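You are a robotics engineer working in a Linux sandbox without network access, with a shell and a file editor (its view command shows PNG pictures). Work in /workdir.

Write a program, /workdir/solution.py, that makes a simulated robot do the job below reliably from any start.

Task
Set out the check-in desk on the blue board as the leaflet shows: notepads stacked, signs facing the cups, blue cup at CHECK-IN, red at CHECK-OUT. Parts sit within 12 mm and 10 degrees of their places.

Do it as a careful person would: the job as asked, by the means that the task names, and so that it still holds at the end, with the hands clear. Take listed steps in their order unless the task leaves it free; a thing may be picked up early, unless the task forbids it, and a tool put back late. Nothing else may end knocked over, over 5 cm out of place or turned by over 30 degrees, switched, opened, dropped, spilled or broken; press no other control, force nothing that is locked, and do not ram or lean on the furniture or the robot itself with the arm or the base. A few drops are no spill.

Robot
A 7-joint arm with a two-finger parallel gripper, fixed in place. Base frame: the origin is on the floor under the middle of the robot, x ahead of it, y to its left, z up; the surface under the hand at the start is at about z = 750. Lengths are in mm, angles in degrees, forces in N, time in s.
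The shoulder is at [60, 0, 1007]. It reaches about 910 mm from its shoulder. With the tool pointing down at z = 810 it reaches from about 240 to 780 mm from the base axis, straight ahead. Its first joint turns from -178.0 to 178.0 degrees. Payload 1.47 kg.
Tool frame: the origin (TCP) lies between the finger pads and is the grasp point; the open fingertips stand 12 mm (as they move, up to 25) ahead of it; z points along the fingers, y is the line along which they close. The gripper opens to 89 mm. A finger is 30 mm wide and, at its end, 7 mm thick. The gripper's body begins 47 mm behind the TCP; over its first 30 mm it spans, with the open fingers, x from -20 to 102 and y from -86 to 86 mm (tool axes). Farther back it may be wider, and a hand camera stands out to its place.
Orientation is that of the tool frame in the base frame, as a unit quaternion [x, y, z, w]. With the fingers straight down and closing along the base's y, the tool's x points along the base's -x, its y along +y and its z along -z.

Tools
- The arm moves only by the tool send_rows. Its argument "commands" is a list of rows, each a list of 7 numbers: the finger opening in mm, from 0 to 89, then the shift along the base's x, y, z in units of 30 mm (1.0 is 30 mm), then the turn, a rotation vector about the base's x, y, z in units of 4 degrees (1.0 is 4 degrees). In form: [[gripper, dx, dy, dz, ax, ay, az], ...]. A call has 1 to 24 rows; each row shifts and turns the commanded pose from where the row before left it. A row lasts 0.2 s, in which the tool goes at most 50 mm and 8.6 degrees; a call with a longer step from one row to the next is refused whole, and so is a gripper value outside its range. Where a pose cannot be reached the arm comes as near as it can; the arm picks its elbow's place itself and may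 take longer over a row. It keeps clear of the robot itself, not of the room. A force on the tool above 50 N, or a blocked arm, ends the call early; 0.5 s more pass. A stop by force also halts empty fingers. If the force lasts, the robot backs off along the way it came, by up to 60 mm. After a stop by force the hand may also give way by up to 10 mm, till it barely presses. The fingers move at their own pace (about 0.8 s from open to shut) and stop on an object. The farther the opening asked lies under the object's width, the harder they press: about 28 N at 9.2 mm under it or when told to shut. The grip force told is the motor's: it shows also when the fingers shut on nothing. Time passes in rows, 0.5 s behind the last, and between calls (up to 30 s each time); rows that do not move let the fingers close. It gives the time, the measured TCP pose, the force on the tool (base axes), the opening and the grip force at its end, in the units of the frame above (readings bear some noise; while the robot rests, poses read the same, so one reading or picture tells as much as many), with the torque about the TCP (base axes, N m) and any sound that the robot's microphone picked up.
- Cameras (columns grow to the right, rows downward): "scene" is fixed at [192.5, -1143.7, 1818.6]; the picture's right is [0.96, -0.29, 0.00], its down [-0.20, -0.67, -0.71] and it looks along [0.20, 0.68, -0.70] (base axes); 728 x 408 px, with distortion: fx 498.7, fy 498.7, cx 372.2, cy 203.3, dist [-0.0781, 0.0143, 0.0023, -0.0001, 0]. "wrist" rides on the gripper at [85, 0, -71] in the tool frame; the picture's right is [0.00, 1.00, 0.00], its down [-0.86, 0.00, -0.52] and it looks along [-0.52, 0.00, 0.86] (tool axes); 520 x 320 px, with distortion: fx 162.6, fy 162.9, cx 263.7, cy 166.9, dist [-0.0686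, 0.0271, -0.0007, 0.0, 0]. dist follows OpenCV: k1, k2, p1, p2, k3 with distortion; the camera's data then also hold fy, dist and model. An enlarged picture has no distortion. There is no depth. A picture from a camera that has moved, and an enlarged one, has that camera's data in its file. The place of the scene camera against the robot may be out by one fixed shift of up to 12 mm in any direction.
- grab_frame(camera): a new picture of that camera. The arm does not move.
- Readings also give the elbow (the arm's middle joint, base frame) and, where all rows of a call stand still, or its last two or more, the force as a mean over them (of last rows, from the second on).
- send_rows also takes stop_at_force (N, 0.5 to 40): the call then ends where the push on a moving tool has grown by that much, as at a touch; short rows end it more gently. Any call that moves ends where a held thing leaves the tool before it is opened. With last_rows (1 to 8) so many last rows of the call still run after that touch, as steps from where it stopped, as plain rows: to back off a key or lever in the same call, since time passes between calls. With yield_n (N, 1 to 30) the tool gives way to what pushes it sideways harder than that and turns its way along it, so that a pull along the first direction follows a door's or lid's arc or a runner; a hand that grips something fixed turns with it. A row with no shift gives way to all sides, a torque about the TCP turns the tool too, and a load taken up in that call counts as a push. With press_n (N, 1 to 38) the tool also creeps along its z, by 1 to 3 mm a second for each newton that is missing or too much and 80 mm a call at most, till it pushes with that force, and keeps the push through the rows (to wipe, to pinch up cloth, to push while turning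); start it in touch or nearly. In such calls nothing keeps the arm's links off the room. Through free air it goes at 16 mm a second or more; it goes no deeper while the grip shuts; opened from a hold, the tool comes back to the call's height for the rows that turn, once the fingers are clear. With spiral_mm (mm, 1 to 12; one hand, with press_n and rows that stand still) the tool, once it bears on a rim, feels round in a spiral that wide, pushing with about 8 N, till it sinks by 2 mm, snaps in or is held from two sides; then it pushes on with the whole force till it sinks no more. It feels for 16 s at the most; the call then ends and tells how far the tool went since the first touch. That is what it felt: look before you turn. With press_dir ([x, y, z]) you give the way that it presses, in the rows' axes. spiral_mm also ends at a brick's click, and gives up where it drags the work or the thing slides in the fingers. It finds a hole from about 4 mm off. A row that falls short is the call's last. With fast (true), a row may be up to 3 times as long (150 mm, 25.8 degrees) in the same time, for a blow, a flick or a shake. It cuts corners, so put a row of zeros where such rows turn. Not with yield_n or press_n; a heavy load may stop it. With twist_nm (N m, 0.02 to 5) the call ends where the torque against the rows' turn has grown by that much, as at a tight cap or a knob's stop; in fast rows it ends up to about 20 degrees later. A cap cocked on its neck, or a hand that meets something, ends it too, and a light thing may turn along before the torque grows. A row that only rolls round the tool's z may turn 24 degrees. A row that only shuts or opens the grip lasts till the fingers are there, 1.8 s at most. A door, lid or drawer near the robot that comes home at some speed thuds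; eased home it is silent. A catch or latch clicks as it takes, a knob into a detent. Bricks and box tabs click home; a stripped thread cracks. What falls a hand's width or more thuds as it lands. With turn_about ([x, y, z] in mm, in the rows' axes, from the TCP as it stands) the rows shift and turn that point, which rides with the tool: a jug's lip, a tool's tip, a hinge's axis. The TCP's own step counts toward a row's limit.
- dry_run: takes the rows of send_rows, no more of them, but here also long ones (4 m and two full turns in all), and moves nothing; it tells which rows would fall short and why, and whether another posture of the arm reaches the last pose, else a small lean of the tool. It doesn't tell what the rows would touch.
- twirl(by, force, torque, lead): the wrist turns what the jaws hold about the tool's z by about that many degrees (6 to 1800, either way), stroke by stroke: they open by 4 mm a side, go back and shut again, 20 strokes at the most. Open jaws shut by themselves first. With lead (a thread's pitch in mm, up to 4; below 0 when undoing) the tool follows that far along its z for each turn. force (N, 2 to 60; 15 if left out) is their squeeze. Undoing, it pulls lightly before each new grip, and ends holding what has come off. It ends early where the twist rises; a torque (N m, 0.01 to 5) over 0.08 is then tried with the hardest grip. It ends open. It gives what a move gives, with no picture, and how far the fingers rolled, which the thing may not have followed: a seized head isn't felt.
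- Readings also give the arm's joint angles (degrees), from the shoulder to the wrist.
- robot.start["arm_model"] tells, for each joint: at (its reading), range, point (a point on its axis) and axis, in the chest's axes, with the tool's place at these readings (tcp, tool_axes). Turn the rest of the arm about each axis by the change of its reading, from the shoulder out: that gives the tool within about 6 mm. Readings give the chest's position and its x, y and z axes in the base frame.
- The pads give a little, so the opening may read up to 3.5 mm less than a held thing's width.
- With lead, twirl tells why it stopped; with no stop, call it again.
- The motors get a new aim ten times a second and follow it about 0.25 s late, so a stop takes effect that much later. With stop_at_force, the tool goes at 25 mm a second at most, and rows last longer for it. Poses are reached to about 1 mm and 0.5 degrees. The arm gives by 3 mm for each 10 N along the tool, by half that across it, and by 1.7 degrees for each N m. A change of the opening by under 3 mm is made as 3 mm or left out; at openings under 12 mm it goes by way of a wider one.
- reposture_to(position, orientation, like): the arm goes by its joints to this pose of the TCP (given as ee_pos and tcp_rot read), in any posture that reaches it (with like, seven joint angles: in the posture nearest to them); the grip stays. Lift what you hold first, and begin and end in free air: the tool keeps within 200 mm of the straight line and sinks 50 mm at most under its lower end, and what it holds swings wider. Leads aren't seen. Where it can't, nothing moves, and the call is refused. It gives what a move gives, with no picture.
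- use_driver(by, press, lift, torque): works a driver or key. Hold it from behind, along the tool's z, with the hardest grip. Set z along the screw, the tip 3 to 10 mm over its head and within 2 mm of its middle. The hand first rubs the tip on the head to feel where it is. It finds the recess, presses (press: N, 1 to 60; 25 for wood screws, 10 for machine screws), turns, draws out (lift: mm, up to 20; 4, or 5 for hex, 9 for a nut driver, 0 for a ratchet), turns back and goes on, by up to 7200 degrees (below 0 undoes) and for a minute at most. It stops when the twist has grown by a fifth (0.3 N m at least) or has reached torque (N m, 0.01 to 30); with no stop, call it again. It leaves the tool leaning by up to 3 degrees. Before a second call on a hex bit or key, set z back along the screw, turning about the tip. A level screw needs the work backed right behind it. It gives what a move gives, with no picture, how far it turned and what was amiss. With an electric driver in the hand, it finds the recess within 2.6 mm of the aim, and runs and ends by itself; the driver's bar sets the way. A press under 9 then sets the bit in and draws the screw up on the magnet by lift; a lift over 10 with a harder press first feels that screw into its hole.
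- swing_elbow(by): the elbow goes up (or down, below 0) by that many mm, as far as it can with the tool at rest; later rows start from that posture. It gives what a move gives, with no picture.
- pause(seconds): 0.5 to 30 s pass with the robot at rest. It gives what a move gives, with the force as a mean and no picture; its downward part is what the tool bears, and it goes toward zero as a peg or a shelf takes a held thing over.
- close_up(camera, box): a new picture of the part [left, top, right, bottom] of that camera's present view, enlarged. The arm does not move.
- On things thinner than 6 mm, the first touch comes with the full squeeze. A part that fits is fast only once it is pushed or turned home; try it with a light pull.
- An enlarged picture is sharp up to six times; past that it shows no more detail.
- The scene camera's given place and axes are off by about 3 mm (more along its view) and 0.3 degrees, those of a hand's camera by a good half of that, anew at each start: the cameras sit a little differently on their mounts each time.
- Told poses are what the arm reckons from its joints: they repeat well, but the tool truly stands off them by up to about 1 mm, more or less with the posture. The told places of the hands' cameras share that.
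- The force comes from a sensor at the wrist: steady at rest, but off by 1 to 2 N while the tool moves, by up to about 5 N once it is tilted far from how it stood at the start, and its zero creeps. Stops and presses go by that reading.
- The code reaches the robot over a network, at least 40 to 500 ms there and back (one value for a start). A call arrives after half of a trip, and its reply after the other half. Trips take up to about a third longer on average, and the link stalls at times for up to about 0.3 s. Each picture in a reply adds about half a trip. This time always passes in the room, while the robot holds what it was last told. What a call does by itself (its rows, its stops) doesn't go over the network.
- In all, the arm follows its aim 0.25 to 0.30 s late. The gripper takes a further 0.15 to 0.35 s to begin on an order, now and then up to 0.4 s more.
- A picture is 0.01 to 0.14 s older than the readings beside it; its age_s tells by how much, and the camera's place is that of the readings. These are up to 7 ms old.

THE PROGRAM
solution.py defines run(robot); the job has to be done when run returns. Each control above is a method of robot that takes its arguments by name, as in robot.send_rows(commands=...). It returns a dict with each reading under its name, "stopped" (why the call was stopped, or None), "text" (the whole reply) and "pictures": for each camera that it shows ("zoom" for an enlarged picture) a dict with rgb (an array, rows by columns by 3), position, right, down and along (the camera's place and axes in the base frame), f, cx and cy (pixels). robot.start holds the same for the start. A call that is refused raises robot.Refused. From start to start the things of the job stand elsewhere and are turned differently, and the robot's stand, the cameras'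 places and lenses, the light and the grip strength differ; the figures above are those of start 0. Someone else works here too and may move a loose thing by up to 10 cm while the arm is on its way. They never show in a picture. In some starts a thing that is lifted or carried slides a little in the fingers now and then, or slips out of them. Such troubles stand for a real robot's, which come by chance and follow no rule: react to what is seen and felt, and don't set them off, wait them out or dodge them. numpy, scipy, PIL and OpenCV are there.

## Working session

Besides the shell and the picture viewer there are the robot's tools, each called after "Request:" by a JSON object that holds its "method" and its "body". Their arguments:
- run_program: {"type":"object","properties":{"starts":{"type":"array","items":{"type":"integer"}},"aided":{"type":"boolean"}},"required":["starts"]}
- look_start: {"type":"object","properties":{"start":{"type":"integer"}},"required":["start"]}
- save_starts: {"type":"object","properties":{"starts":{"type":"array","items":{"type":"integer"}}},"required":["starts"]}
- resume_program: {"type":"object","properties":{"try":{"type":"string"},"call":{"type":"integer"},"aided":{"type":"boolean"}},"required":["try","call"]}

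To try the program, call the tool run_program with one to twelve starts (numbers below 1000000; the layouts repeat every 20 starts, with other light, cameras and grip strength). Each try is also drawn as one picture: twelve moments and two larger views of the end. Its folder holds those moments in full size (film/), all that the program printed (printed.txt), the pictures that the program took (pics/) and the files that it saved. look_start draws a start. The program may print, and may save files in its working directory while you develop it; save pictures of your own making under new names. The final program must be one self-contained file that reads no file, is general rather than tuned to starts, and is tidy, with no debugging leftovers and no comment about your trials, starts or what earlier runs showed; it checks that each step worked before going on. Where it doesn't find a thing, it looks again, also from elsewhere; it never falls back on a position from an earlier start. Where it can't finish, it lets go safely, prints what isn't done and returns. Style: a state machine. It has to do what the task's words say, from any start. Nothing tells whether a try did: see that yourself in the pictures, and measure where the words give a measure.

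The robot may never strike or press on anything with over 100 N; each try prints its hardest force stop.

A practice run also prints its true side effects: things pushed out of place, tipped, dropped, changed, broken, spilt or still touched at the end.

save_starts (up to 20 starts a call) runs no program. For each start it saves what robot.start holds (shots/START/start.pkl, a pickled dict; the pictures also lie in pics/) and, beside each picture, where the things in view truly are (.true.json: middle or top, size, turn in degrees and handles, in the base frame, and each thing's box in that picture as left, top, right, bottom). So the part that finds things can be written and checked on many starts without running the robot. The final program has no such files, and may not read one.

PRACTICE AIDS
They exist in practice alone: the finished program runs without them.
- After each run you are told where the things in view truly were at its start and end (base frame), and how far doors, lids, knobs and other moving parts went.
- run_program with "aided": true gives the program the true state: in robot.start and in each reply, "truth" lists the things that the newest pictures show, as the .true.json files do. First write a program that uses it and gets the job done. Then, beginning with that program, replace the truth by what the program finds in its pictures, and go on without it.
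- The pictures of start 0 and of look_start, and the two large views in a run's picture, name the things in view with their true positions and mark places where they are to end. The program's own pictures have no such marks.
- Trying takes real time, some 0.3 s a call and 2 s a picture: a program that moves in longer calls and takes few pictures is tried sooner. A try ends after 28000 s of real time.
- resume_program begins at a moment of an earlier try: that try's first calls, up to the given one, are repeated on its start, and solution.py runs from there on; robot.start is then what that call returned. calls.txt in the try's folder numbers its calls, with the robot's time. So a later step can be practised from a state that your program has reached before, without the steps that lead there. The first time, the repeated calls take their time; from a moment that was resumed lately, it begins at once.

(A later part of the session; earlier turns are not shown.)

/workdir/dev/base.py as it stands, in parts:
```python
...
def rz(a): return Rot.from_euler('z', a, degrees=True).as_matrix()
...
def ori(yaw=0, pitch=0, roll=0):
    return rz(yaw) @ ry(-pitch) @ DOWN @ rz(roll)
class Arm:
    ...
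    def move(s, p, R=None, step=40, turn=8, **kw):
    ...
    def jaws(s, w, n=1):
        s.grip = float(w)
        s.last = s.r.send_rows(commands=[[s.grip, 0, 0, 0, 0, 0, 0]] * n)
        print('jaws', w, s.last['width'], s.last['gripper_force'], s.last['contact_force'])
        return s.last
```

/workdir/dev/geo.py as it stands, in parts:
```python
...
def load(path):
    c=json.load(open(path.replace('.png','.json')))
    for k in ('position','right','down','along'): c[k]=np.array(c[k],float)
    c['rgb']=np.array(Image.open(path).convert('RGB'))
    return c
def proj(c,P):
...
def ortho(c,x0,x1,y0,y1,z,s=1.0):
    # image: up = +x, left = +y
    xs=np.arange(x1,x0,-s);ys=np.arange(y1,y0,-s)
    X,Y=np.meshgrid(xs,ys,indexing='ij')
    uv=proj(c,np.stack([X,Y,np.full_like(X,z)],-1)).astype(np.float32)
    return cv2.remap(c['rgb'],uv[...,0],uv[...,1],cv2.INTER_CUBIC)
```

Request:
{"method": "run_program", "body": {"starts": [0], "aided": true}}

```text
start 0: the program ran to its end; ended at 7 s after 10 calls; force stops 0; side effects: none; picture: runs/004_start0/film.png
truly, at the start (base frame, mm): mesh pen pot middle [509.0, -446.0, 800.0], turned -98.0 degrees; whiteboard eraser middle [535.0, 257.0, 769.0], turned -2.0 degrees; yellow notepad middle [321.0, 317.0, 792.0], turned -95.0 degrees; yellow notepad middle [335.0, -530.0, 792.0], turned -93.0 degrees; hand gel middle [714.0, -262.0, 802.0], turned -98.0 degrees; check-in sign middle [737.0, -454.0, 770.0], turned -163.0 degrees; check-out sign middle [729.0, 240.0, 770.0], turned -4.0 degrees; cup holder middle [708.0, -15.0, 765.0], turned -86.0 degrees; blue paper cup middle [706.0, 123.0, 790.0], turned -89.0 degrees; cup holder middle [692.0, -160.0, 765.0], turned -92.0 degrees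; red paper cup middle [706.0, 123.0, 798.0], turned -89.0 degrees; left notepad cover middle [321.0, 316.0, 795.0], turned to -0.0 degrees (shut 0.0, open 182.0); notepad rest middle [321.0, 317.0, 770.0], turned -95.0 degrees
truly, at the end (base frame, mm): mesh pen pot middle [509.0, -446.0, 800.0], turned -98.0 degrees; whiteboard eraser middle [535.0, 257.0, 769.0], turned -2.0 degrees; yellow notepad middle [335.0, -530.0, 792.0], turned -93.0 degrees; hand gel middle [714.0, -262.0, 802.0], turned -98.0 degrees; check-in sign middle [737.0, -454.0, 770.0], turned -163.0 degrees; cup holder middle [708.0, -15.0, 765.0], turned -86.0 degrees; blue paper cup middle [706.0, 123.0, 790.0], turned -89.0 degrees; cup holder middle [692.0, -160.0, 765.0], turned -92.0 degrees; red paper cup middle [706.0, 123.0, 798.0], turned -89.0 degrees; desk leaflet middle [901.0, -109.0, 883.0], turned -78.0 degrees; check-in sign face middle [732.0, -437.0, 793.0], turned to -0.9 degrees (shut -55.0, open 60.0); desk board middle [445.0, -100.0, 773.0], turned -90.0 degrees
truly, parts that move: left notepad cover turns from 0 (shut) to 182 (open) degrees: -0 at the start, -0 to -0 on the way, -0 at the end; check-out sign face turns from -55 (shut) to 60 (open) degrees: -0.9 at the start, -0.9 to -0.9 on the way, -0.9 at the end; check-in sign face turns from -55 (shut) to 60 (open) degrees: -0.9 at the start, -0.9 to -0.9 on the way, -0.9 at the end
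)
move [ 750 -135 1090] err [-0.7  0.   1.1] [-0.1  0.4  0.1] F [0.2, -0.2, -0.2] w 88.9 q [104.2, -53.4, -93.9, 93.4, -57.1, 35.5, -175.3]
taken dict_keys(['stopped', 'text', 'taken', 'truth', 'pictures'])
{'stopped': None, 'text': 'would fall short: row 1 (row 1: joint 7 at its end (1 is at the shoulder); short by 224.0 mm and 0.0 degrees; no clear posture reaches the last pose from here)', 'would fall short': 'row 1 (row 1: joint 7 at its end (1 is at the shoulder); short by 224.0 mm and 0.0 degrees; no clear posture reaches the last pose from here)', 'truth': [{'name': 'mesh pen pot', 'centre': [509.0, -446.0, 800.0], 'size': [91.0, 91.0, 100.0], 'yaw': -98.0, 'tilt': 0, 'foot_top_z': [750.0, 850.0]}, {'name': 'whiteboard eraser', 'centre': [535.0, 257.0, 769.0], 'size': [139.0, 52.0, 38.0], 'yaw': -2.0, 'tilt': 0, 'foot_top_z': [750.0, 788.0]}, {'name': 'yellow notepad', 'centre': [321.0, 317.0, 792.0], 'size': [210.0, 177.0, 5.0], 'yaw': -95.0, 'tilt': 0, 'foot_top_z': [790.0, 795.0]}, {'name': 'yellow notepad', 'centre': [335.0, -530.0, 792.0], 'size': [210.0, 177.0, 5.0], 'yaw': -93.0, 'tilt': 0, 'foot_top_z': [790.0, 795.0]}, {'name': 'hand gel', 'centre': [714.0, -262.0, 802.0], 'size': [42.0, 42.0, 104.0], 'yaw': -98.0, 'tilt': 0, 'foot_top_z': [750.0, 854.0]}, {'name': 'check-in sign', 'centre': [737.0, -454.0, 770.0], 'size': [206.0, 67.0, 1.0], 'yaw': -163.0, 'tilt': 0, 'foot_top_z': [770.0, 771.0]}, {'name': 'cup holder', 'centre': [708.0, -15.0, 765.0], 'size': [60.0, 60.0, 31.0], 'yaw': -86.0, 'tilt': 0, 'foot_top_z': [750.0, 781.0]}, {'name': 'blue paper cup', 'centre': [706.0, 123.0, 790.0], 'size': [68.0, 68.0, 80.0], 'yaw': -89.0, 'tilt': 0, 'foot_top_z': [750.0, 830.0]}, {'name': 'cup holder', 'centre': [692.0, -160.0, 765.0], 'size': [60.0, 60.0, 31.0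], 'yaw': -92.0, 'tilt': 0, 'foot_top_z': [750.0, 781.0]}, {'name': 'red paper cup', 'centre': [706.0, 123.0, 798.0], 'size': [68.0, 68.0, 80.0], 'yaw': -89.0, 'tilt': 0, 'foot_top_z': [758.0, 838.0]}, {'name': 'desk leaflet', 'centre': [901.0, -109.0, 883.0], 'size': [420.0, 193.0, 265.0], 'yaw': -78.0, 'tilt': 0, 'foot_top_z': [750.0, 1015.0]}, {'name': 'check-in sign face', 'centre': [732.0, -437.0, 793.0], 'moves': 'turns', 'axis': [-0.96, -0.29, 0.0], 'pivot': [728.0, -422.0, 770.0], 'now': -0.9, 'shut_open': [-55.0, 60.0]}, {'name': 'desk board', 'centre': [445.0, -100.0, 773.0], 'size': [540.0, 400.0, 46.0], 'yaw': -90.0, 'tilt': 0, 'foot_top_z': [750.0, 796.0]}], 'pictures': {}}
```

```bash
cd /workdir; ls runs/004_start0/pics; head -c 2500 runs/004_start0/printed.txt; cat runs/004_start0/calls.txt
```

```text
000_scene.json
000_scene.png
000_wrist.json
000_wrist.png
002_wrist.json
002_wrist.png
005_wrist.json
005_wrist.png
006_zoom.json
006_zoom.png
007_zoom.json
007_zoom.png
008_zoom.json
008_zoom.png
009_zoom.json
009_zoom.png
010_zoom.json
010_zoom.png
move [ 500    0 1100] err [ 0.8 -0.5  0.6] [-0.1 -0.2  0. ] F [0.1, -0.2, 0.1] w 88.9 q [36.7, -8.4, -33.6, 102.5, -4.6, 84.7, -176.2]
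time: 2.6
ee_pos: [500.8, -0.5, 1100.6]
tcp_rot: [0.0, 1.0, 0.001, -0.002]
contact_force: [0.1, -0.2, 0.1]
wrist_torque: [0.02, -0.01, 0.01]
width: 88.9
gripper_force: 0.0
joint angles: [36.7, -8.4, -33.6, 102.5, -4.6, 84.7, -176.2]
elbow: [78.0, -23.0, 1302.9]
joints allow a turn about the tool's z of: [350.0, 0.0]
chest position: [0.2, -0.1, 1007.1]
chest axes: [[1.0, 0.0, 0.0], [0.0, 1.0, 0.0], [0.0, 0.0, 1.0]]
dict_keys(['stopped', 'text', 'time', 'ee_pos', 'tcp_rot', 'contact_force', 'wrist_torque', 'width', 'gripper_force', 'joint angles', 'elbow', "joints allow a turn about the tool's z of", 'chest position', 'chest axes', 'truth', 'pictures']) dict_keys([])
move [ 750 -135 1090] err [-0.7  0.   1.1] [-0.1  0.4  0.1] F [0.2, -0.2, -0.2] w 88.9 q [104.2, -53.4, -93.9, 93.4, -57.1, 35.5, -175.3]
taken dict_keys(['stopped', 'text', 'taken', 'truth', 'pictures'])
{'stopped': None, 'text': 'would fall short: row 1 (row 1: joint 7 at its end (1 is at the shoulder); short by 224.0 mm and 0.0 degrees; no clear posture reaches the last pose from here)', 'would fall short': 'row 1 (row 1: joint 7 at its end (1 is at the shoulder); short by 224.0 mm and 0.0 degrees; no clear posture reaches the last pose from here)', 'truth': [{'name': 'mesh pen pot', 'centre': [509.0, -446.0, 800.0], 'size': [91.0, 91.0, 100.0], 'yaw': -98.0, 'tilt': 0, 'foot_top_z': [750.0, 850.0]}, {'name': 'whiteboard eraser', 'centre': [535.0, 257.0, 769.0], 'size': [139.0, 52.0, 38.0], 'yaw': -2.0, 'tilt': 0, 'foot_top_z': [750.0, 788.0]}, {'name': 'yellow notepad', 'centre': [321.0, 317.0, 792.0], 'size': [210.0, 177.0, 5.0], 'yaw': -95.0, 'tilt': 0, 'foot_top_z': [790.0, 795.0]}, {'name': 'yellow notepad', 'centre': [335.0, -530.0, 792.0], 'size': [210.0, 177.0, 5.0], 'yaw': -93.0, 'tilt': 0, 'foot_top_z':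 [790.0, 795.0]}, {'name': 'hand gel', 'centre': [714.0, -262.0, 802.0], 'size': [42.0, 42.0, 104.0], 'yaw': -98.0, 'tilt': 0, 'foot_top_z': [750.0, 854.0]}, {'name': 'check-in sign', 'centre': [737.0, -454.0, 770.0], 'size': [206.0, 67.0, 1.0], 'yaw': -163.0, 'tilt': 0, 'foot_top_z': [770.0, 771.0]}, {'name': 'cup holder', 'centre': [708.0, -15.0, 765.0], 'size': [60.0, 60.0, 31.0], 'yaw': -86.0, 'tilt': 0, 'foot_top_z': [750.0, 781.0]}, {'name': 'blue paper cup', 'centre': [706.0, 123.0, 790.0], 'size': [68.0, 68.0, 80.0], 'yaw': -89.0, 'tilt': 0, 'f1 2.6 s send_rows
2 2.8 s grab_frame
3 6.0 s send_rows
4 6.1 s grab_frame
5 6.3 s close_up
6 6.5 s close_up
7 6.8 s close_up
8 7.0 s close_up
9 7.2 s close_up
10 7.4 s dry_run
```

View /workdir/runs/004_start0/pics/006_zoom.png

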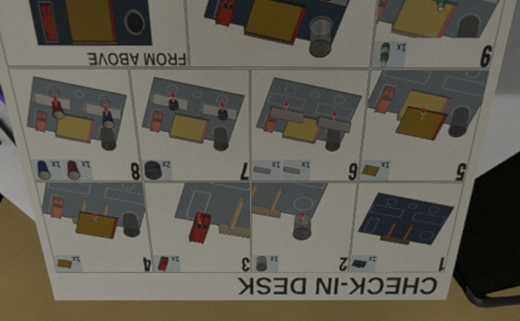

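View /workdir/runs/004_start0/pics/002_wrist.png

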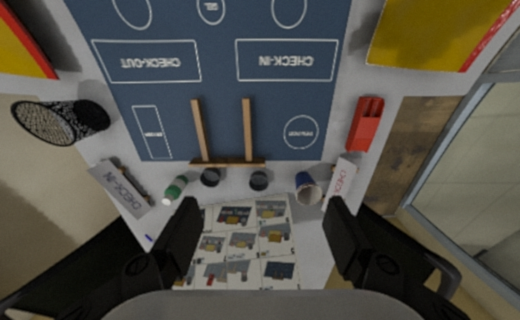

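```bash
cd /workdir; cat dev/base.py > solution.py; cat >> solution.py <<'EOF'
def run(robot):
    a = Arm(robot)
    a.move([500, 0, 1100], ori(-10, 0))
    a.move([770, -135, 1040], ori(0, 36))
    r = robot.grab_frame(camera='wrist')
    for y in (10,55,100,145):
        for x in (110,185,260,335):
            robot.close_up(camera='wrist', box=[x,y,x+86,y+53])
EOF
```

```text
(no output)
```

Request:
{"method": "run_program", "body": {"starts": [0]}}

```text
start 0: the program ran to its end; ended at 9 s after 19 calls; force stops 0; side effects: none; picture: runs/005_start0/film.png
truly, at the start (base frame, mm): mesh pen pot middle [509.0, -446.0, 800.0], turned -98.0 degrees; whiteboard eraser middle [535.0, 257.0, 769.0], turned -2.0 degrees; yellow notepad middle [321.0, 317.0, 792.0], turned -95.0 degrees; yellow notepad middle [335.0, -530.0, 792.0], turned -93.0 degrees; hand gel middle [714.0, -262.0, 802.0], turned -98.0 degrees; check-in sign middle [737.0, -454.0, 770.0], turned -163.0 degrees; check-out sign middle [729.0, 240.0, 770.0], turned -4.0 degrees; cup holder middle [708.0, -15.0, 765.0], turned -86.0 degrees; blue paper cup middle [706.0, 123.0, 790.0], turned -89.0 degrees; cup holder middle [692.0, -160.0, 765.0], turned -92.0 degrees; red paper cup middle [706.0, 123.0, 798.0], turned -89.0 degrees; left notepad cover middle [321.0, 316.0, 795.0], turned to -0.0 degrees (shut 0.0, open 182.0); notepad rest middle [321.0, 317.0, 770.0], turned -95.0 degrees
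truly, at the end (base frame, mm): mesh pen pot middle [509.0, -446.0, 800.0], turned -98.0 degrees; whiteboard eraser middle [535.0, 257.0, 769.0], turned -2.0 degrees; yellow notepad middle [321.0, 317.0, 792.0], turned -95.0 degrees; yellow notepad middle [335.0, -530.0, 792.0], turned -93.0 degrees; hand gel middle [714.0, -262.0, 802.0], turned -98.0 degrees; check-in sign middle [737.0, -454.0, 770.0], turned -163.0 degrees; cup holder middle [708.0, -15.0, 765.0], turned -86.0 degrees; blue paper cup middle [706.0, 123.0, 790.0], turned -89.0 degrees; cup holder middle [692.0, -160.0, 765.0], turned -92.0 degrees; red paper cup middle [706.0, 123.0, 798.0], turned -89.0 degrees; desk leaflet middle [901.0, -109.0, 883.0], turned -78.0 degrees; check-in sign face middle [732.0, -437.0, 793.0], turned to -0.9 degrees (shut -55.0, open 60.0); desk board middle [445.0, -100.0, 773.0], turned -90.0 degrees; sign rest middle [737.0, -454.0, 760.0], turned 17.0 degrees; check-out sign face middle [728.0, 222.0, 793.0], turned to -0.9 degrees (shut -55.0, open 60.0)
truly, parts that move: left notepad cover turns from 0 (shut) to 182 (open) degrees: -0 at the start, -0 to -0 on the way, -0 at the end; check-out sign face turns from -55 (shut) to 60 (open) degrees: -0.9 at the start, -0.9 to -0.9 on the way, -0.9 at the end; check-in sign face turns from -55 (shut) to 60 (open) degrees: -0.9 at the start, -0.9 to -0.9 on the way, -0.9 at the end
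move [ 500    0 1100] err [ 0.5 -1.   0.3] [ 0.  0. -0.] F [0.2, -0.1, -0.4] w 88.9 q [34.9, -8.5, -32.0, 102.8, -4.4, 84.4, -166.3]
move [ 770 -135 1040] err [ 0.3  1.6 -0.3] [ 0.1 -0.3  0. ] F [0.2, 0.0, -0.1] w 88.9 q [124.3, -39.9, -119.6, 84.0, -41.4, 41.1, -169.4]
```

```bash
cd /workdir/dev; cat > t2.py <<'EOF'
from geo import *
import glob
yaw=np.radians(12)
n=np.array([np.cos(yaw),np.sin(yaw),0]); r=np.array([np.sin(yaw),-np.cos(yaw),0])
C=np.array([901,-109,883.]); 
up=n*135+np.array([0,0,265.]); up/=np.linalg.norm(up)
C=C-n*28
s=0.28
U,V=np.meshgrid(np.arange(-230,230,s),np.arange(175,-175,-s))
P=C+U[...,None]*r+V[...,None]*up
acc=np.zeros(U.shape+(3,));W=np.zeros(U.shape)
for f in sorted(glob.glob('../runs/005_start0/pics/*zoom.png')):
    c=load(f);uv=proj(c,P).astype(np.float32);h,w=c['rgb'].shape[:2]
    im=cv2.remap(c['rgb'],uv[...,0],uv[...,1],cv2.INTER_CUBIC)
    wt=np.clip(np.minimum(np.minimum(uv[...,0],w-1-uv[...,0]),np.minimum(uv[...,1],h-1-uv[...,1])),0,None)**2
    acc+=im*wt[...,None];W+=wt
out=(acc/np.maximum(W,1e-6)[...,None]*1.5).clip(0,255).astype(np.uint8)
Image.fromarray(out).save('leaflet.png');print(out.shape)
EOF
python3 t2.py
```

```text
(1250, 1643, 3)
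```

View /workdir/dev/leaflet.png

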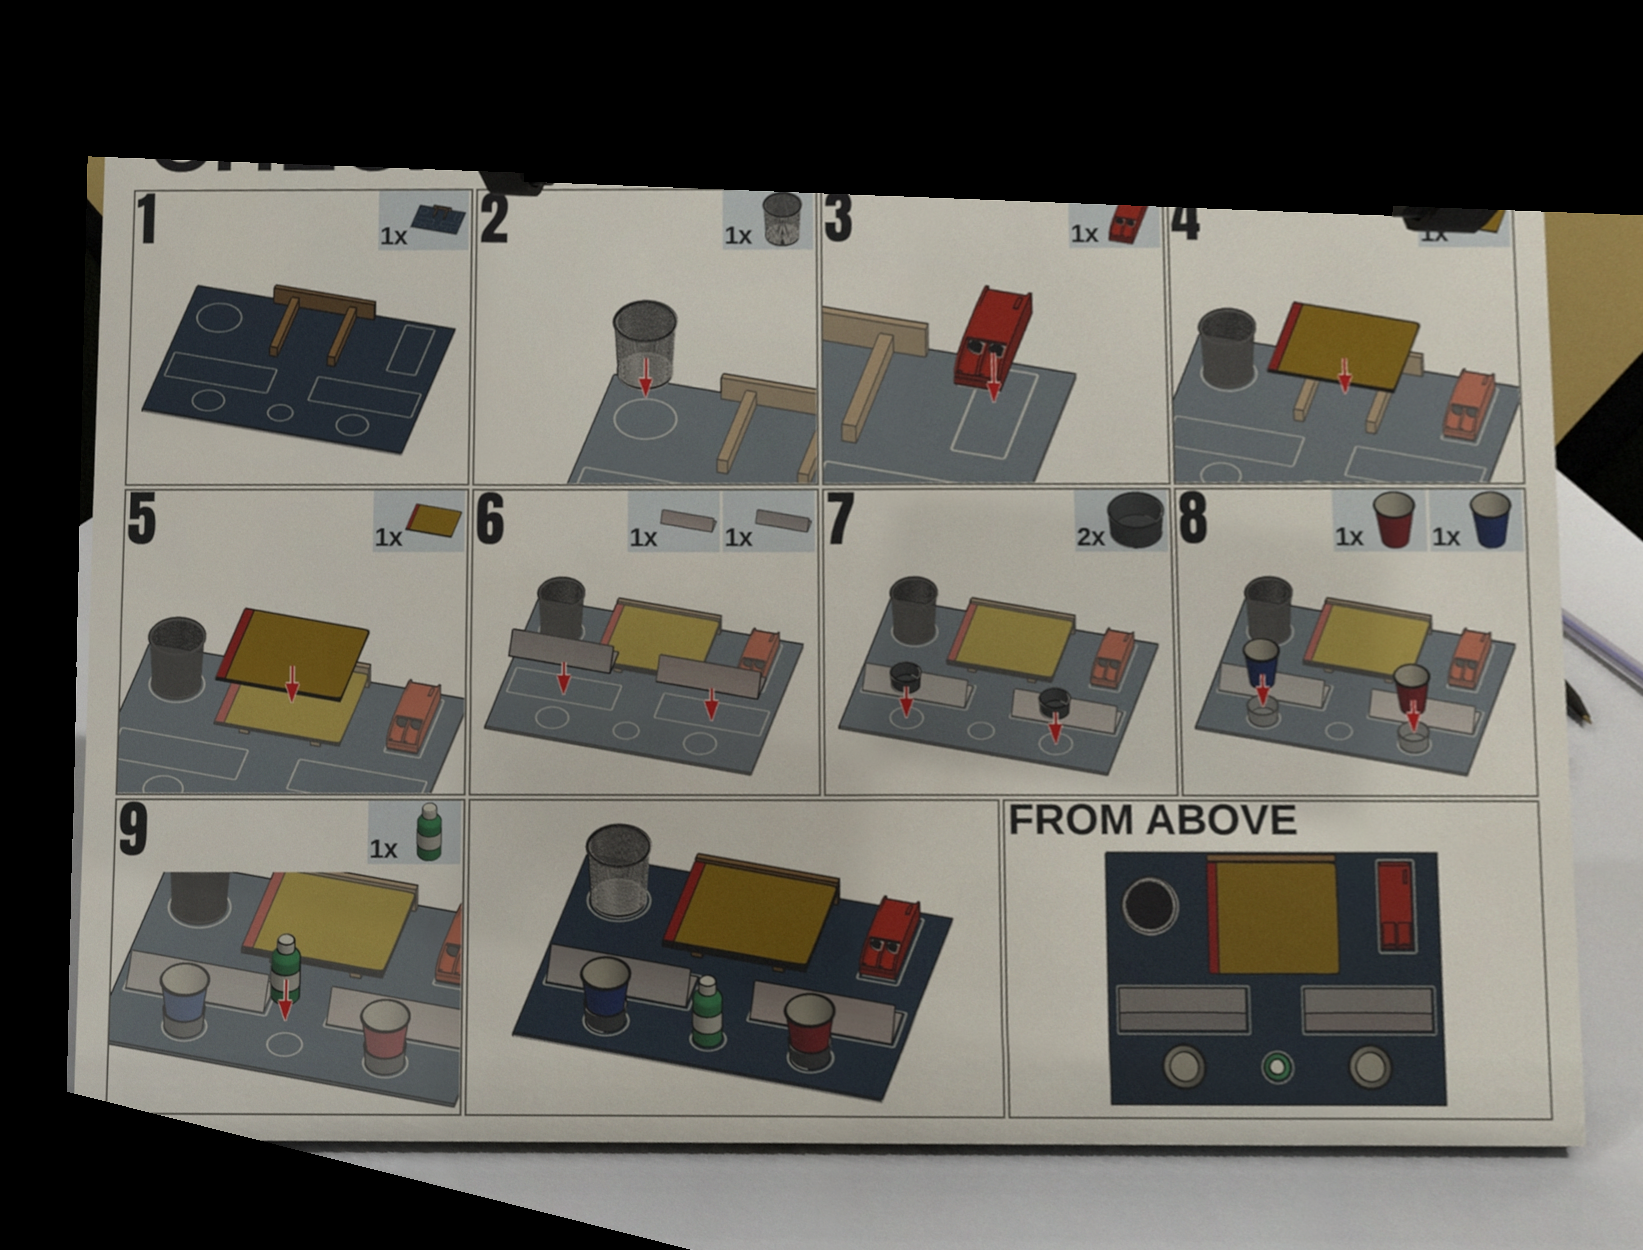

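```bash
cd /workdir/dev; cat > t3.py <<'EOF'
from geo import *
ims=[]
for s in range(20):
    d=pickle.load(open(f'../shots/{s}/start.pkl','rb'));c=d['pictures']['scene']
    print(s,d['ee_pos'],d['joint angles'],d['chest position'],c['position'],c['along'],c['f'],c['rgb'].shape,d['pictures']['wrist']['f'],d['pictures']['wrist']['rgb'].shape)
    im=ortho(c,150,1050,-780,620,760,3.0)
    cv2.putText(im,str(s),(5,20),0,0.7,(255,255,0),2)
    ims.append(im)
Image.fromarray(np.vstack([np.hstack(ims[i:i+4]) for i in range(0,20,4)])).save('sheet.png')
EOF
python3 t3.py
```

```text
0 [279.5, 276.8, 1014.4] [51.3, -24.1, 0.3, 132.5, 0.1, 71.7, -128.5] [0.2, -0.1, 1007.1] [  192.5 -1143.7  1818.6] [ 0.204   0.6829 -0.7015] 498.7 (408, 728, 3) 162.6 (320, 520, 3)
1 [374.4, 333.4, 1000.5] [45.6, -3.3, 1.1, 115.1, 0.1, 68.2, -133.4] [0.1, -0.0, 1007.1] [ 190.  -850.6 1559.3] [ 0.2574  0.6662 -0.6999] 382.7 (408, 728, 3) 162.6 (320, 520, 3)
2 [476.1, 67.3, 994.9] [91.1, -35.7, -67.2, 121.2, -33.7, 76.8, -143.0] [0.0, 0.0, 1006.8] [ 231.7 1097.1 1721.7] [ 0.1601 -0.7282 -0.6664] 524.9 (408, 728, 3) 162.6 (320, 520, 3)
3 [424.5, -19.5, 1053.6] [75.0, -48.8, -52.6, 121.7, -36.8, 92.4, -147.5] [-0.1, 0.1, 1007.0] [ 164.4  758.8 1494.1] [ 0.2938 -0.6326 -0.7166] 396.8 (408, 728, 3) 162.6 (320, 520, 3)
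4 [436.0, -308.5, 1039.6] [-36.4, 1.3, -3.0, 103.4, 0.1, 75.2, 140.5] [-0.1, 0.0, 1007.1] [  57.2  894.4 1831.4] [ 0.2897 -0.596  -0.7489] 511.5 (408, 728, 3) 162.6 (320, 520, 3)
5 [373.5, 273.5, 1095.1] [44.3, -12.0, -2.8, 108.6, -0.6, 83.4, -138.3] [0.1, -0.0, 1007.0] [ -64.  -728.2 2040.6] [ 0.4023  0.3903 -0.8282] 488.9 (408, 728, 3) 162.6 (320, 520, 3)
6 [383.7, 14.7, 1075.5] [77.3, -53.9, -44.8, 124.0, -35.2, 98.5, -138.7] [0.1, 0.0, 1007.1] [ 306.8  522.1 1711.2] [ 0.1445 -0.5029 -0.8522] 340.7 (408, 728, 3) 162.6 (320, 520, 3)
7 [326.8, -316.0, 1053.4] [-50.0, -12.8, 0.2, 116.3, 0.1, 76.5, 130.1] [0.0, 0.1, 1007.0] [ -93.1  591.4 1969.4] [ 0.404  -0.4134 -0.816 ] 491.3 (408, 728, 3) 162.6 (320, 520, 3)
8 [453.9, -90.9, 1038.1] [-97.2, -44.6, 61.1, 117.5, 37.9, 88.4, 133.7] [-0.2, 0.0, 1006.9] [ 240.3 -872.4 1594.3] [ 0.2753  0.6274 -0.7284] 384.0 (408, 728, 3) 162.6 (320, 520, 3)
9 [433.1, -312.4, 1026.8] [-36.6, 1.5, -3.4, 105.3, 0.1, 73.2, 139.9] [0.0, 0.0, 1006.9] [ 136.5  519.8 1708.4] [ 0.297  -0.4534 -0.8404] 342.6 (408, 728, 3) 162.6 (320, 520, 3)
10 [331.0, -297.8, 997.2] [-47.5, -13.8, -0.2, 126.4, 0.0, 67.5, 132.4] [-0.0, 0.1, 1006.9] [ 301.8  648.7 1642.4] [ 0.1169 -0.5996 -0.7917] 343.4 (408, 728, 3) 162.6 (320, 520, 3)
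11 [341.1, 158.8, 1016.8] [60.9, -34.2, -25.0, 136.5, -14.2, 75.6, -136.5] [0.1, -0.0, 1006.9] [  44.9  714.9 1511.7] [ 0.3983 -0.5593 -0.727 ] 407.6 (408, 728, 3) 162.6 (320, 520, 3)
12 [490.1, -180.9, 991.1] [-21.5, -1.4, -1.3, 114.6, 0.0, 66.9, 157.2] [-0.1, 0.0, 1007.0] [   94.9 -1129.4  1863.9] [ 0.3099  0.6114 -0.7281] 501.6 (408, 728, 3) 162.6 (320, 520, 3)
13 [413.3, -237.5, 1050.9] [-42.5, -10.4, 7.8, 114.1, 1.5, 76.3, 144.9] [0.1, 0.1, 1006.9] [ -10.2  948.7 1712. ] [ 0.3432 -0.6557 -0.6725] 524.9 (408, 728, 3) 162.6 (320, 520, 3)
14 [440.8, 140.1, 1003.7] [94.8, -33.9, -61.2, 123.3, -30.1, 76.7, -134.0] [-0.1, -0.1, 1007.1] [ -15.1 -699.9 2030. ] [ 0.3168  0.4772 -0.8197] 490.3 (408, 728, 3) 162.6 (320, 520, 3)
15 [378.4, 103.3, 1037.6] [71.6, -39.8, -39.8, 130.6, -24.4, 82.6, -137.7] [0.2, 0.1, 1007.1] [ 153.5 -706.4 1652.5] [ 0.3436  0.5367 -0.7706] 378.7 (408, 728, 3) 162.6 (320, 520, 3)
16 [412.3, 156.1, 1062.3] [79.4, -27.6, -44.0, 119.0, -18.9, 82.0, -138.5] [0.1, 0.1, 1007.2] [ 156.9 -811.1 1609.2] [ 0.348   0.5859 -0.7319] 388.3 (408, 728, 3) 162.6 (320, 520, 3)
17 [383.5, 118.5, 1088.4] [72.7, -35.2, -37.3, 120.7, -20.5, 88.8, -138.7] [0.0, -0.0, 1007.2] [ 220.4 -819.5 1659.8] [ 0.2744  0.5671 -0.7766] 373.4 (408, 728, 3) 162.6 (320, 520, 3)
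18 [415.7, 204.2, 1032.1] [65.2, -15.9, -31.3, 120.0, -8.4, 73.7, -142.7] [0.1, 0.0, 1007.0] [ 376.3  797.4 1590.3] [ 0.0369 -0.6662 -0.7449] 356.6 (408, 728, 3) 162.6 (320, 520, 3)
19 [368.1, 134.0, 1076.4] [69.5, -35.0, -33.1, 124.4, -18.4, 86.3, -137.3] [-0.0, 0.2, 1006.8] [-150.8  770.2 1882. ] [ 0.4179 -0.4733 -0.7755] 524.9 (408, 728, 3) 162.6 (320, 520, 3)
```

View /workdir/dev/sheet.png

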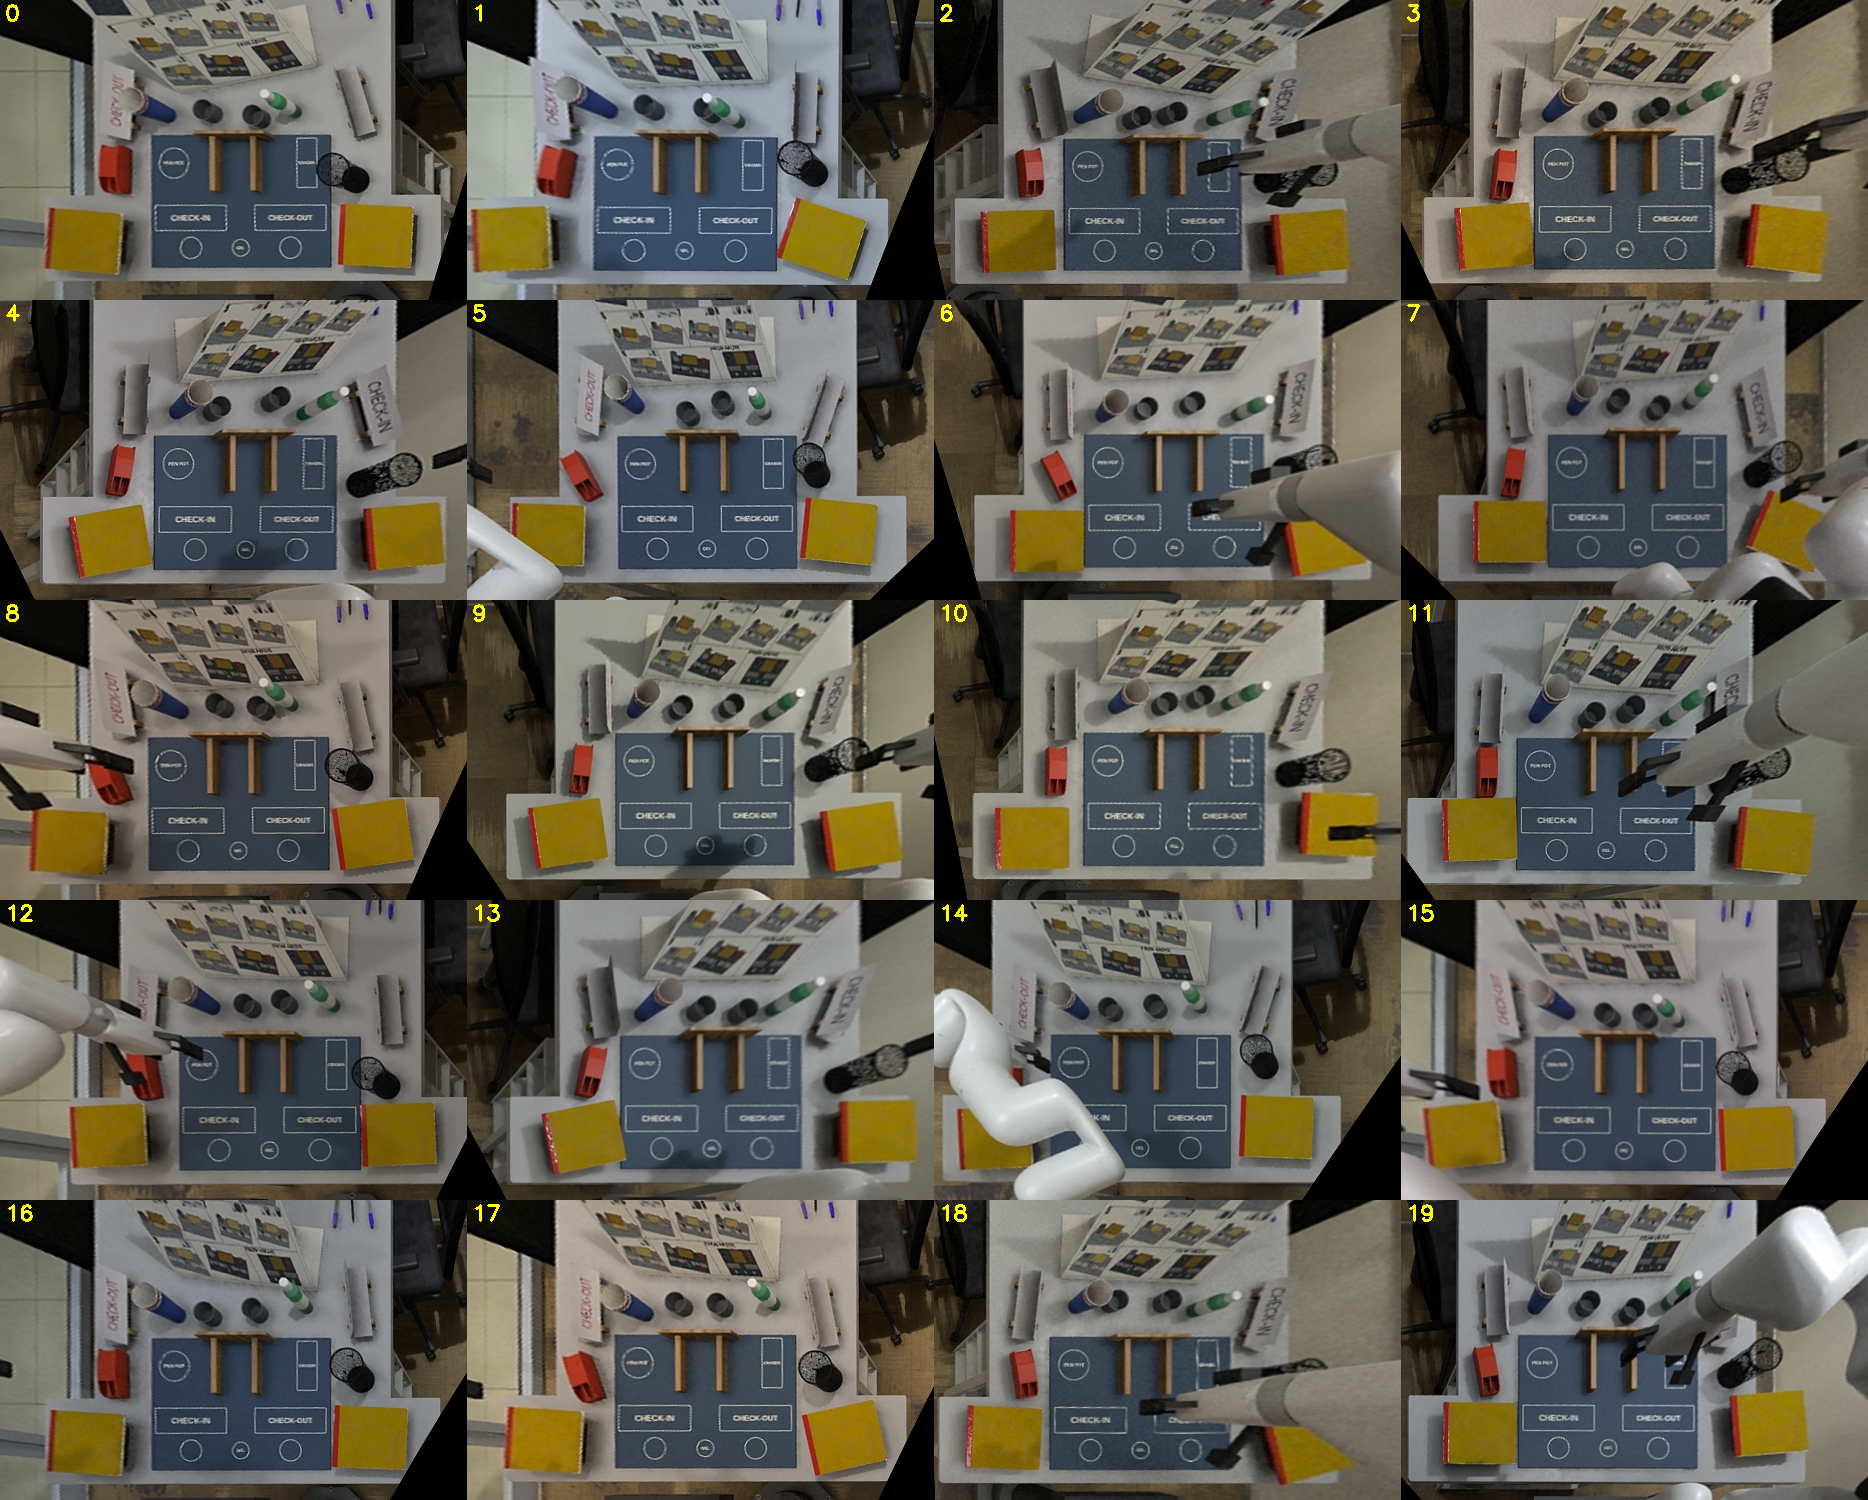

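```bash
cd /workdir
cat dev/base.py > solution.py; cat >> solution.py <<'EOF'
def proj(c,P):
    P=np.asarray(P,float)-c['position']
    x=P@c['right'];y=P@c['down'];z=P@c['along']
    x=x/z;y=y/z
    k1,k2,p1,p2,k3=c['dist']
    r2=x*x+y*y
    g=1+k1*r2+k2*r2*r2
    return np.array([c['f']*x*g+c['cx'],c['f']*y*g+c['cy']])
def run(robot):
    a = Arm(robot)
    c = robot.start['pictures']['scene']
    P = np.array([430,-480,1080.])
    v = P - c['position']; v/=np.linalg.norm(v)
    y = np.cross([0,0,-1.],v); y/=np.linalg.norm(y)
    z = np.cross(v,y)
    R = np.stack([v,y,z],1)
    a.move([400,0,1100], ori(-90))
    a.last = robot.reposture_to(position=P.tolist(), orientation=Rot.from_matrix(R).as_quat().tolist())
    print(a.last['text'])
    u=proj(c,P-z*70)
    for w in (89,50,25,4):
        a.jaws(w,3)
        robot.close_up(camera='scene', box=[u[0]-100,u[1]-56,u[0]+100,u[1]+56])
        robot.grab_frame(camera='wrist')
        print(a.last['ee_pos'],a.last['tcp_rot'])
    a.move(P,R@rz(-90))
    robot.close_up(camera='scene', box=[u[0]-100,u[1]-56,u[0]+100,u[1]+56])
    print(a.last['ee_pos'],a.last['tcp_rot'])
    u=proj(c,P-z*150)
    robot.close_up(camera='scene', box=[u[0]-200,u[1]-112,u[0]+200,u[1]+112])
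EOF
```

```text
(no output)
```

Request:
{"method": "run_program", "body": {"starts": [0]}}

```text
start 0: the program ran to its end; ended at 17 s after 17 calls; force stops 0; side effects: none; picture: runs/006_start0/film.png
truly, at the start (base frame, mm): mesh pen pot middle [509.0, -446.0, 800.0], turned -98.0 degrees; whiteboard eraser middle [535.0, 257.0, 769.0], turned -2.0 degrees; yellow notepad middle [321.0, 317.0, 792.0], turned -95.0 degrees; yellow notepad middle [335.0, -530.0, 792.0], turned -93.0 degrees; hand gel middle [714.0, -262.0, 802.0], turned -98.0 degrees; check-in sign middle [737.0, -454.0, 770.0], turned -163.0 degrees; check-out sign middle [729.0, 240.0, 770.0], turned -4.0 degrees; cup holder middle [708.0, -15.0, 765.0], turned -86.0 degrees; blue paper cup middle [706.0, 123.0, 790.0], turned -89.0 degrees; cup holder middle [692.0, -160.0, 765.0], turned -92.0 degrees; red paper cup middle [706.0, 123.0, 798.0], turned -89.0 degrees; left notepad cover middle [321.0, 316.0, 795.0], turned to -0.0 degrees (shut 0.0, open 182.0); notepad rest middle [321.0, 317.0, 770.0], turned -95.0 degrees
truly, at the end (base frame, mm): mesh pen pot middle [509.0, -446.0, 800.0], turned -98.0 degrees; whiteboard eraser middle [535.0, 257.0, 769.0], turned -2.0 degrees; yellow notepad middle [321.0, 317.0, 792.0], turned -95.0 degrees; yellow notepad middle [335.0, -530.0, 792.0], turned -93.0 degrees; hand gel middle [714.0, -262.0, 802.0], turned -98.0 degrees; check-in sign middle [737.0, -454.0, 770.0], turned -163.0 degrees; cup holder middle [708.0, -15.0, 765.0], turned -86.0 degrees; blue paper cup middle [706.0, 123.0, 790.0], turned -89.0 degrees; cup holder middle [692.0, -160.0, 765.0], turned -92.0 degrees; red paper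 cup middle [706.0, 123.0, 798.0], turned -89.0 degrees; right notepad cover middle [335.0, -531.0, 795.0], turned to -0.0 degrees (shut 0.0, open 182.0); check-in sign face middle [732.0, -437.0, 793.0], turned to -0.9 degrees (shut -55.0, open 60.0); sign rest middle [737.0, -454.0, 760.0], turned 17.0 degrees
truly, parts that move: left notepad cover turns from 0 (shut) to 182 (open) degrees: -0 at the start, -0 to -0 on the way, -0 at the end; right notepad cover turns from 0 (shut) to 182 (open) degrees: -0 at the start, -0 to -0 on the way, -0 at the end; check-in sign face turns from -55 (shut) to 60 (open) degrees: -0.9 at the start, -0.9 to -0.9 on the way, -0.9 at the end
move [ 400    0 1100] err [-0.2 -0.7 -0.4] [ 0.  -0.2  0.3] F [-0.3, -0.4, -0.1] w 88.9 q [18.9, -27.3, -14.2, 120.2, -6.5, 86.6, -83.1]
time: 4.8
ee_pos: [429.9, -480.9, 1080.3]
tcp_rot: [0.752, 0.529, -0.322, 0.227]
contact_force: [0.2, 0.0, 0.3]
wrist_torque: [0.02, 0.01, -0.01]
width: 88.9
gripper_force: 0.2
joint angles: [-19.5, 12.2, -21.8, 97.1, -45.0, 61.2, -91.5]
elbow: [156.9, -54.9, 1282.9]
chest position: [0.2, -0.2, 1007.1]
chest axes: [[1.0, -0.0002, 0.0], [0.0002, 1.0, 0.0], [0.0, 0.0, 1.0]]
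jaws 89 88.9 0.1 [0.2, 0.1, 0.2]
[429.8, -480.0, 1079.9] [0.751, 0.529, -0.322, 0.227]
jaws 50 50.0 0.1 [0.3, -0.1, 0.2]
[429.8, -480.0, 1080.0] [0.751, 0.53, -0.321, 0.228]
jaws 25 24.8 0.1 [0.2, 0.0, 0.1]
[429.8, -480.0, 1080.0] [0.751, 0.529, -0.322, 0.227]
jaws 4 4.0 0.1 [0.3, 0.0, 0.2]
[429.8, -480.0, 1080.0] [0.751, 0.529, -0.322, 0.227]
move [ 430. -480. 1080.] err [-0.2 -0.1 -0.1] [ 0.2 -0.1  0. ] F [0.1, -0.3, 0.1] w 4.0 q [-72.6, 14.4, 39.4, 95.9, -58.6, 70.1, -175.3]
[429.8, -480.1, 1079.9] [0.157, 0.905, -0.389, -0.068]
```

```bash
cd /workdir/dev; ls ../runs/006_start0/pics/*.png; cat > t4.py <<'EOF'
from geo import *
from scipy.spatial.transform import Rotation as Rot
import glob
fs=sorted(glob.glob('../runs/006_start0/pics/*zoom.png'))
ims=[]
for i,f in enumerate(fs[:5]):
    c=load(f)
    R=Rot.from_quat([0.751, 0.529, -0.322, 0.227] if i<4 else [0.157, 0.905, -0.389, -0.068]).as_matrix();p=np.array([429.8,-480,1080])
    s=0.45
    U,V=np.meshgrid(np.arange(-120,120,s),np.arange(-190,40,s))
    P=p+U[...,None]*(R[:,1] if i<4 else R[:,0])+V[...,None]*R[:,2]
    uv=proj(c,P).astype(np.float32)
    im=cv2.remap(c['rgb'],uv[...,0],uv[...,1],cv2.INTER_CUBIC)
    im=(255*(im/255.)**0.6).astype(np.uint8)
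    for k in range(-100,101,20):
        x=int((k+120)/s);cv2.line(im,(x,0),(x,im.shape[0]),(0,255,255),1) if k%40==0 else None;cv2.putText(im,str(k),(x-10,12),0,0.35,(255,255,0),1)
    for k in range(-180,40,20):
        y=int((k+190)/s);cv2.line(im,(0,y),(im.shape[1],y),(0,255,255),1) if k%40==0 else None;cv2.putText(im,str(k),(0,y+4),0,0.35,(255,255,0),1)
    ims.append(im)
ims.append(cv2.resize(load(fs[5])['rgb'][:,150:578],ims[0].shape[1::-1]))
Image.fromarray(np.vstack([np.hstack(ims[:3]),np.hstack(ims[3:])])).save('grip.png')
EOF
python3 t4.py
```

```text
../runs/006_start0/pics/000_scene.png
../runs/006_start0/pics/000_wrist.png
../runs/006_start0/pics/005_zoom.png
../runs/006_start0/pics/006_wrist.png
../runs/006_start0/pics/008_zoom.png
../runs/006_start0/pics/009_wrist.png
../runs/006_start0/pics/011_zoom.png
../runs/006_start0/pics/012_wrist.png
../runs/006_start0/pics/015_zoom.png
../runs/006_start0/pics/016_wrist.png
../runs/006_start0/pics/018_zoom.png
../runs/006_start0/pics/019_zoom.png
```

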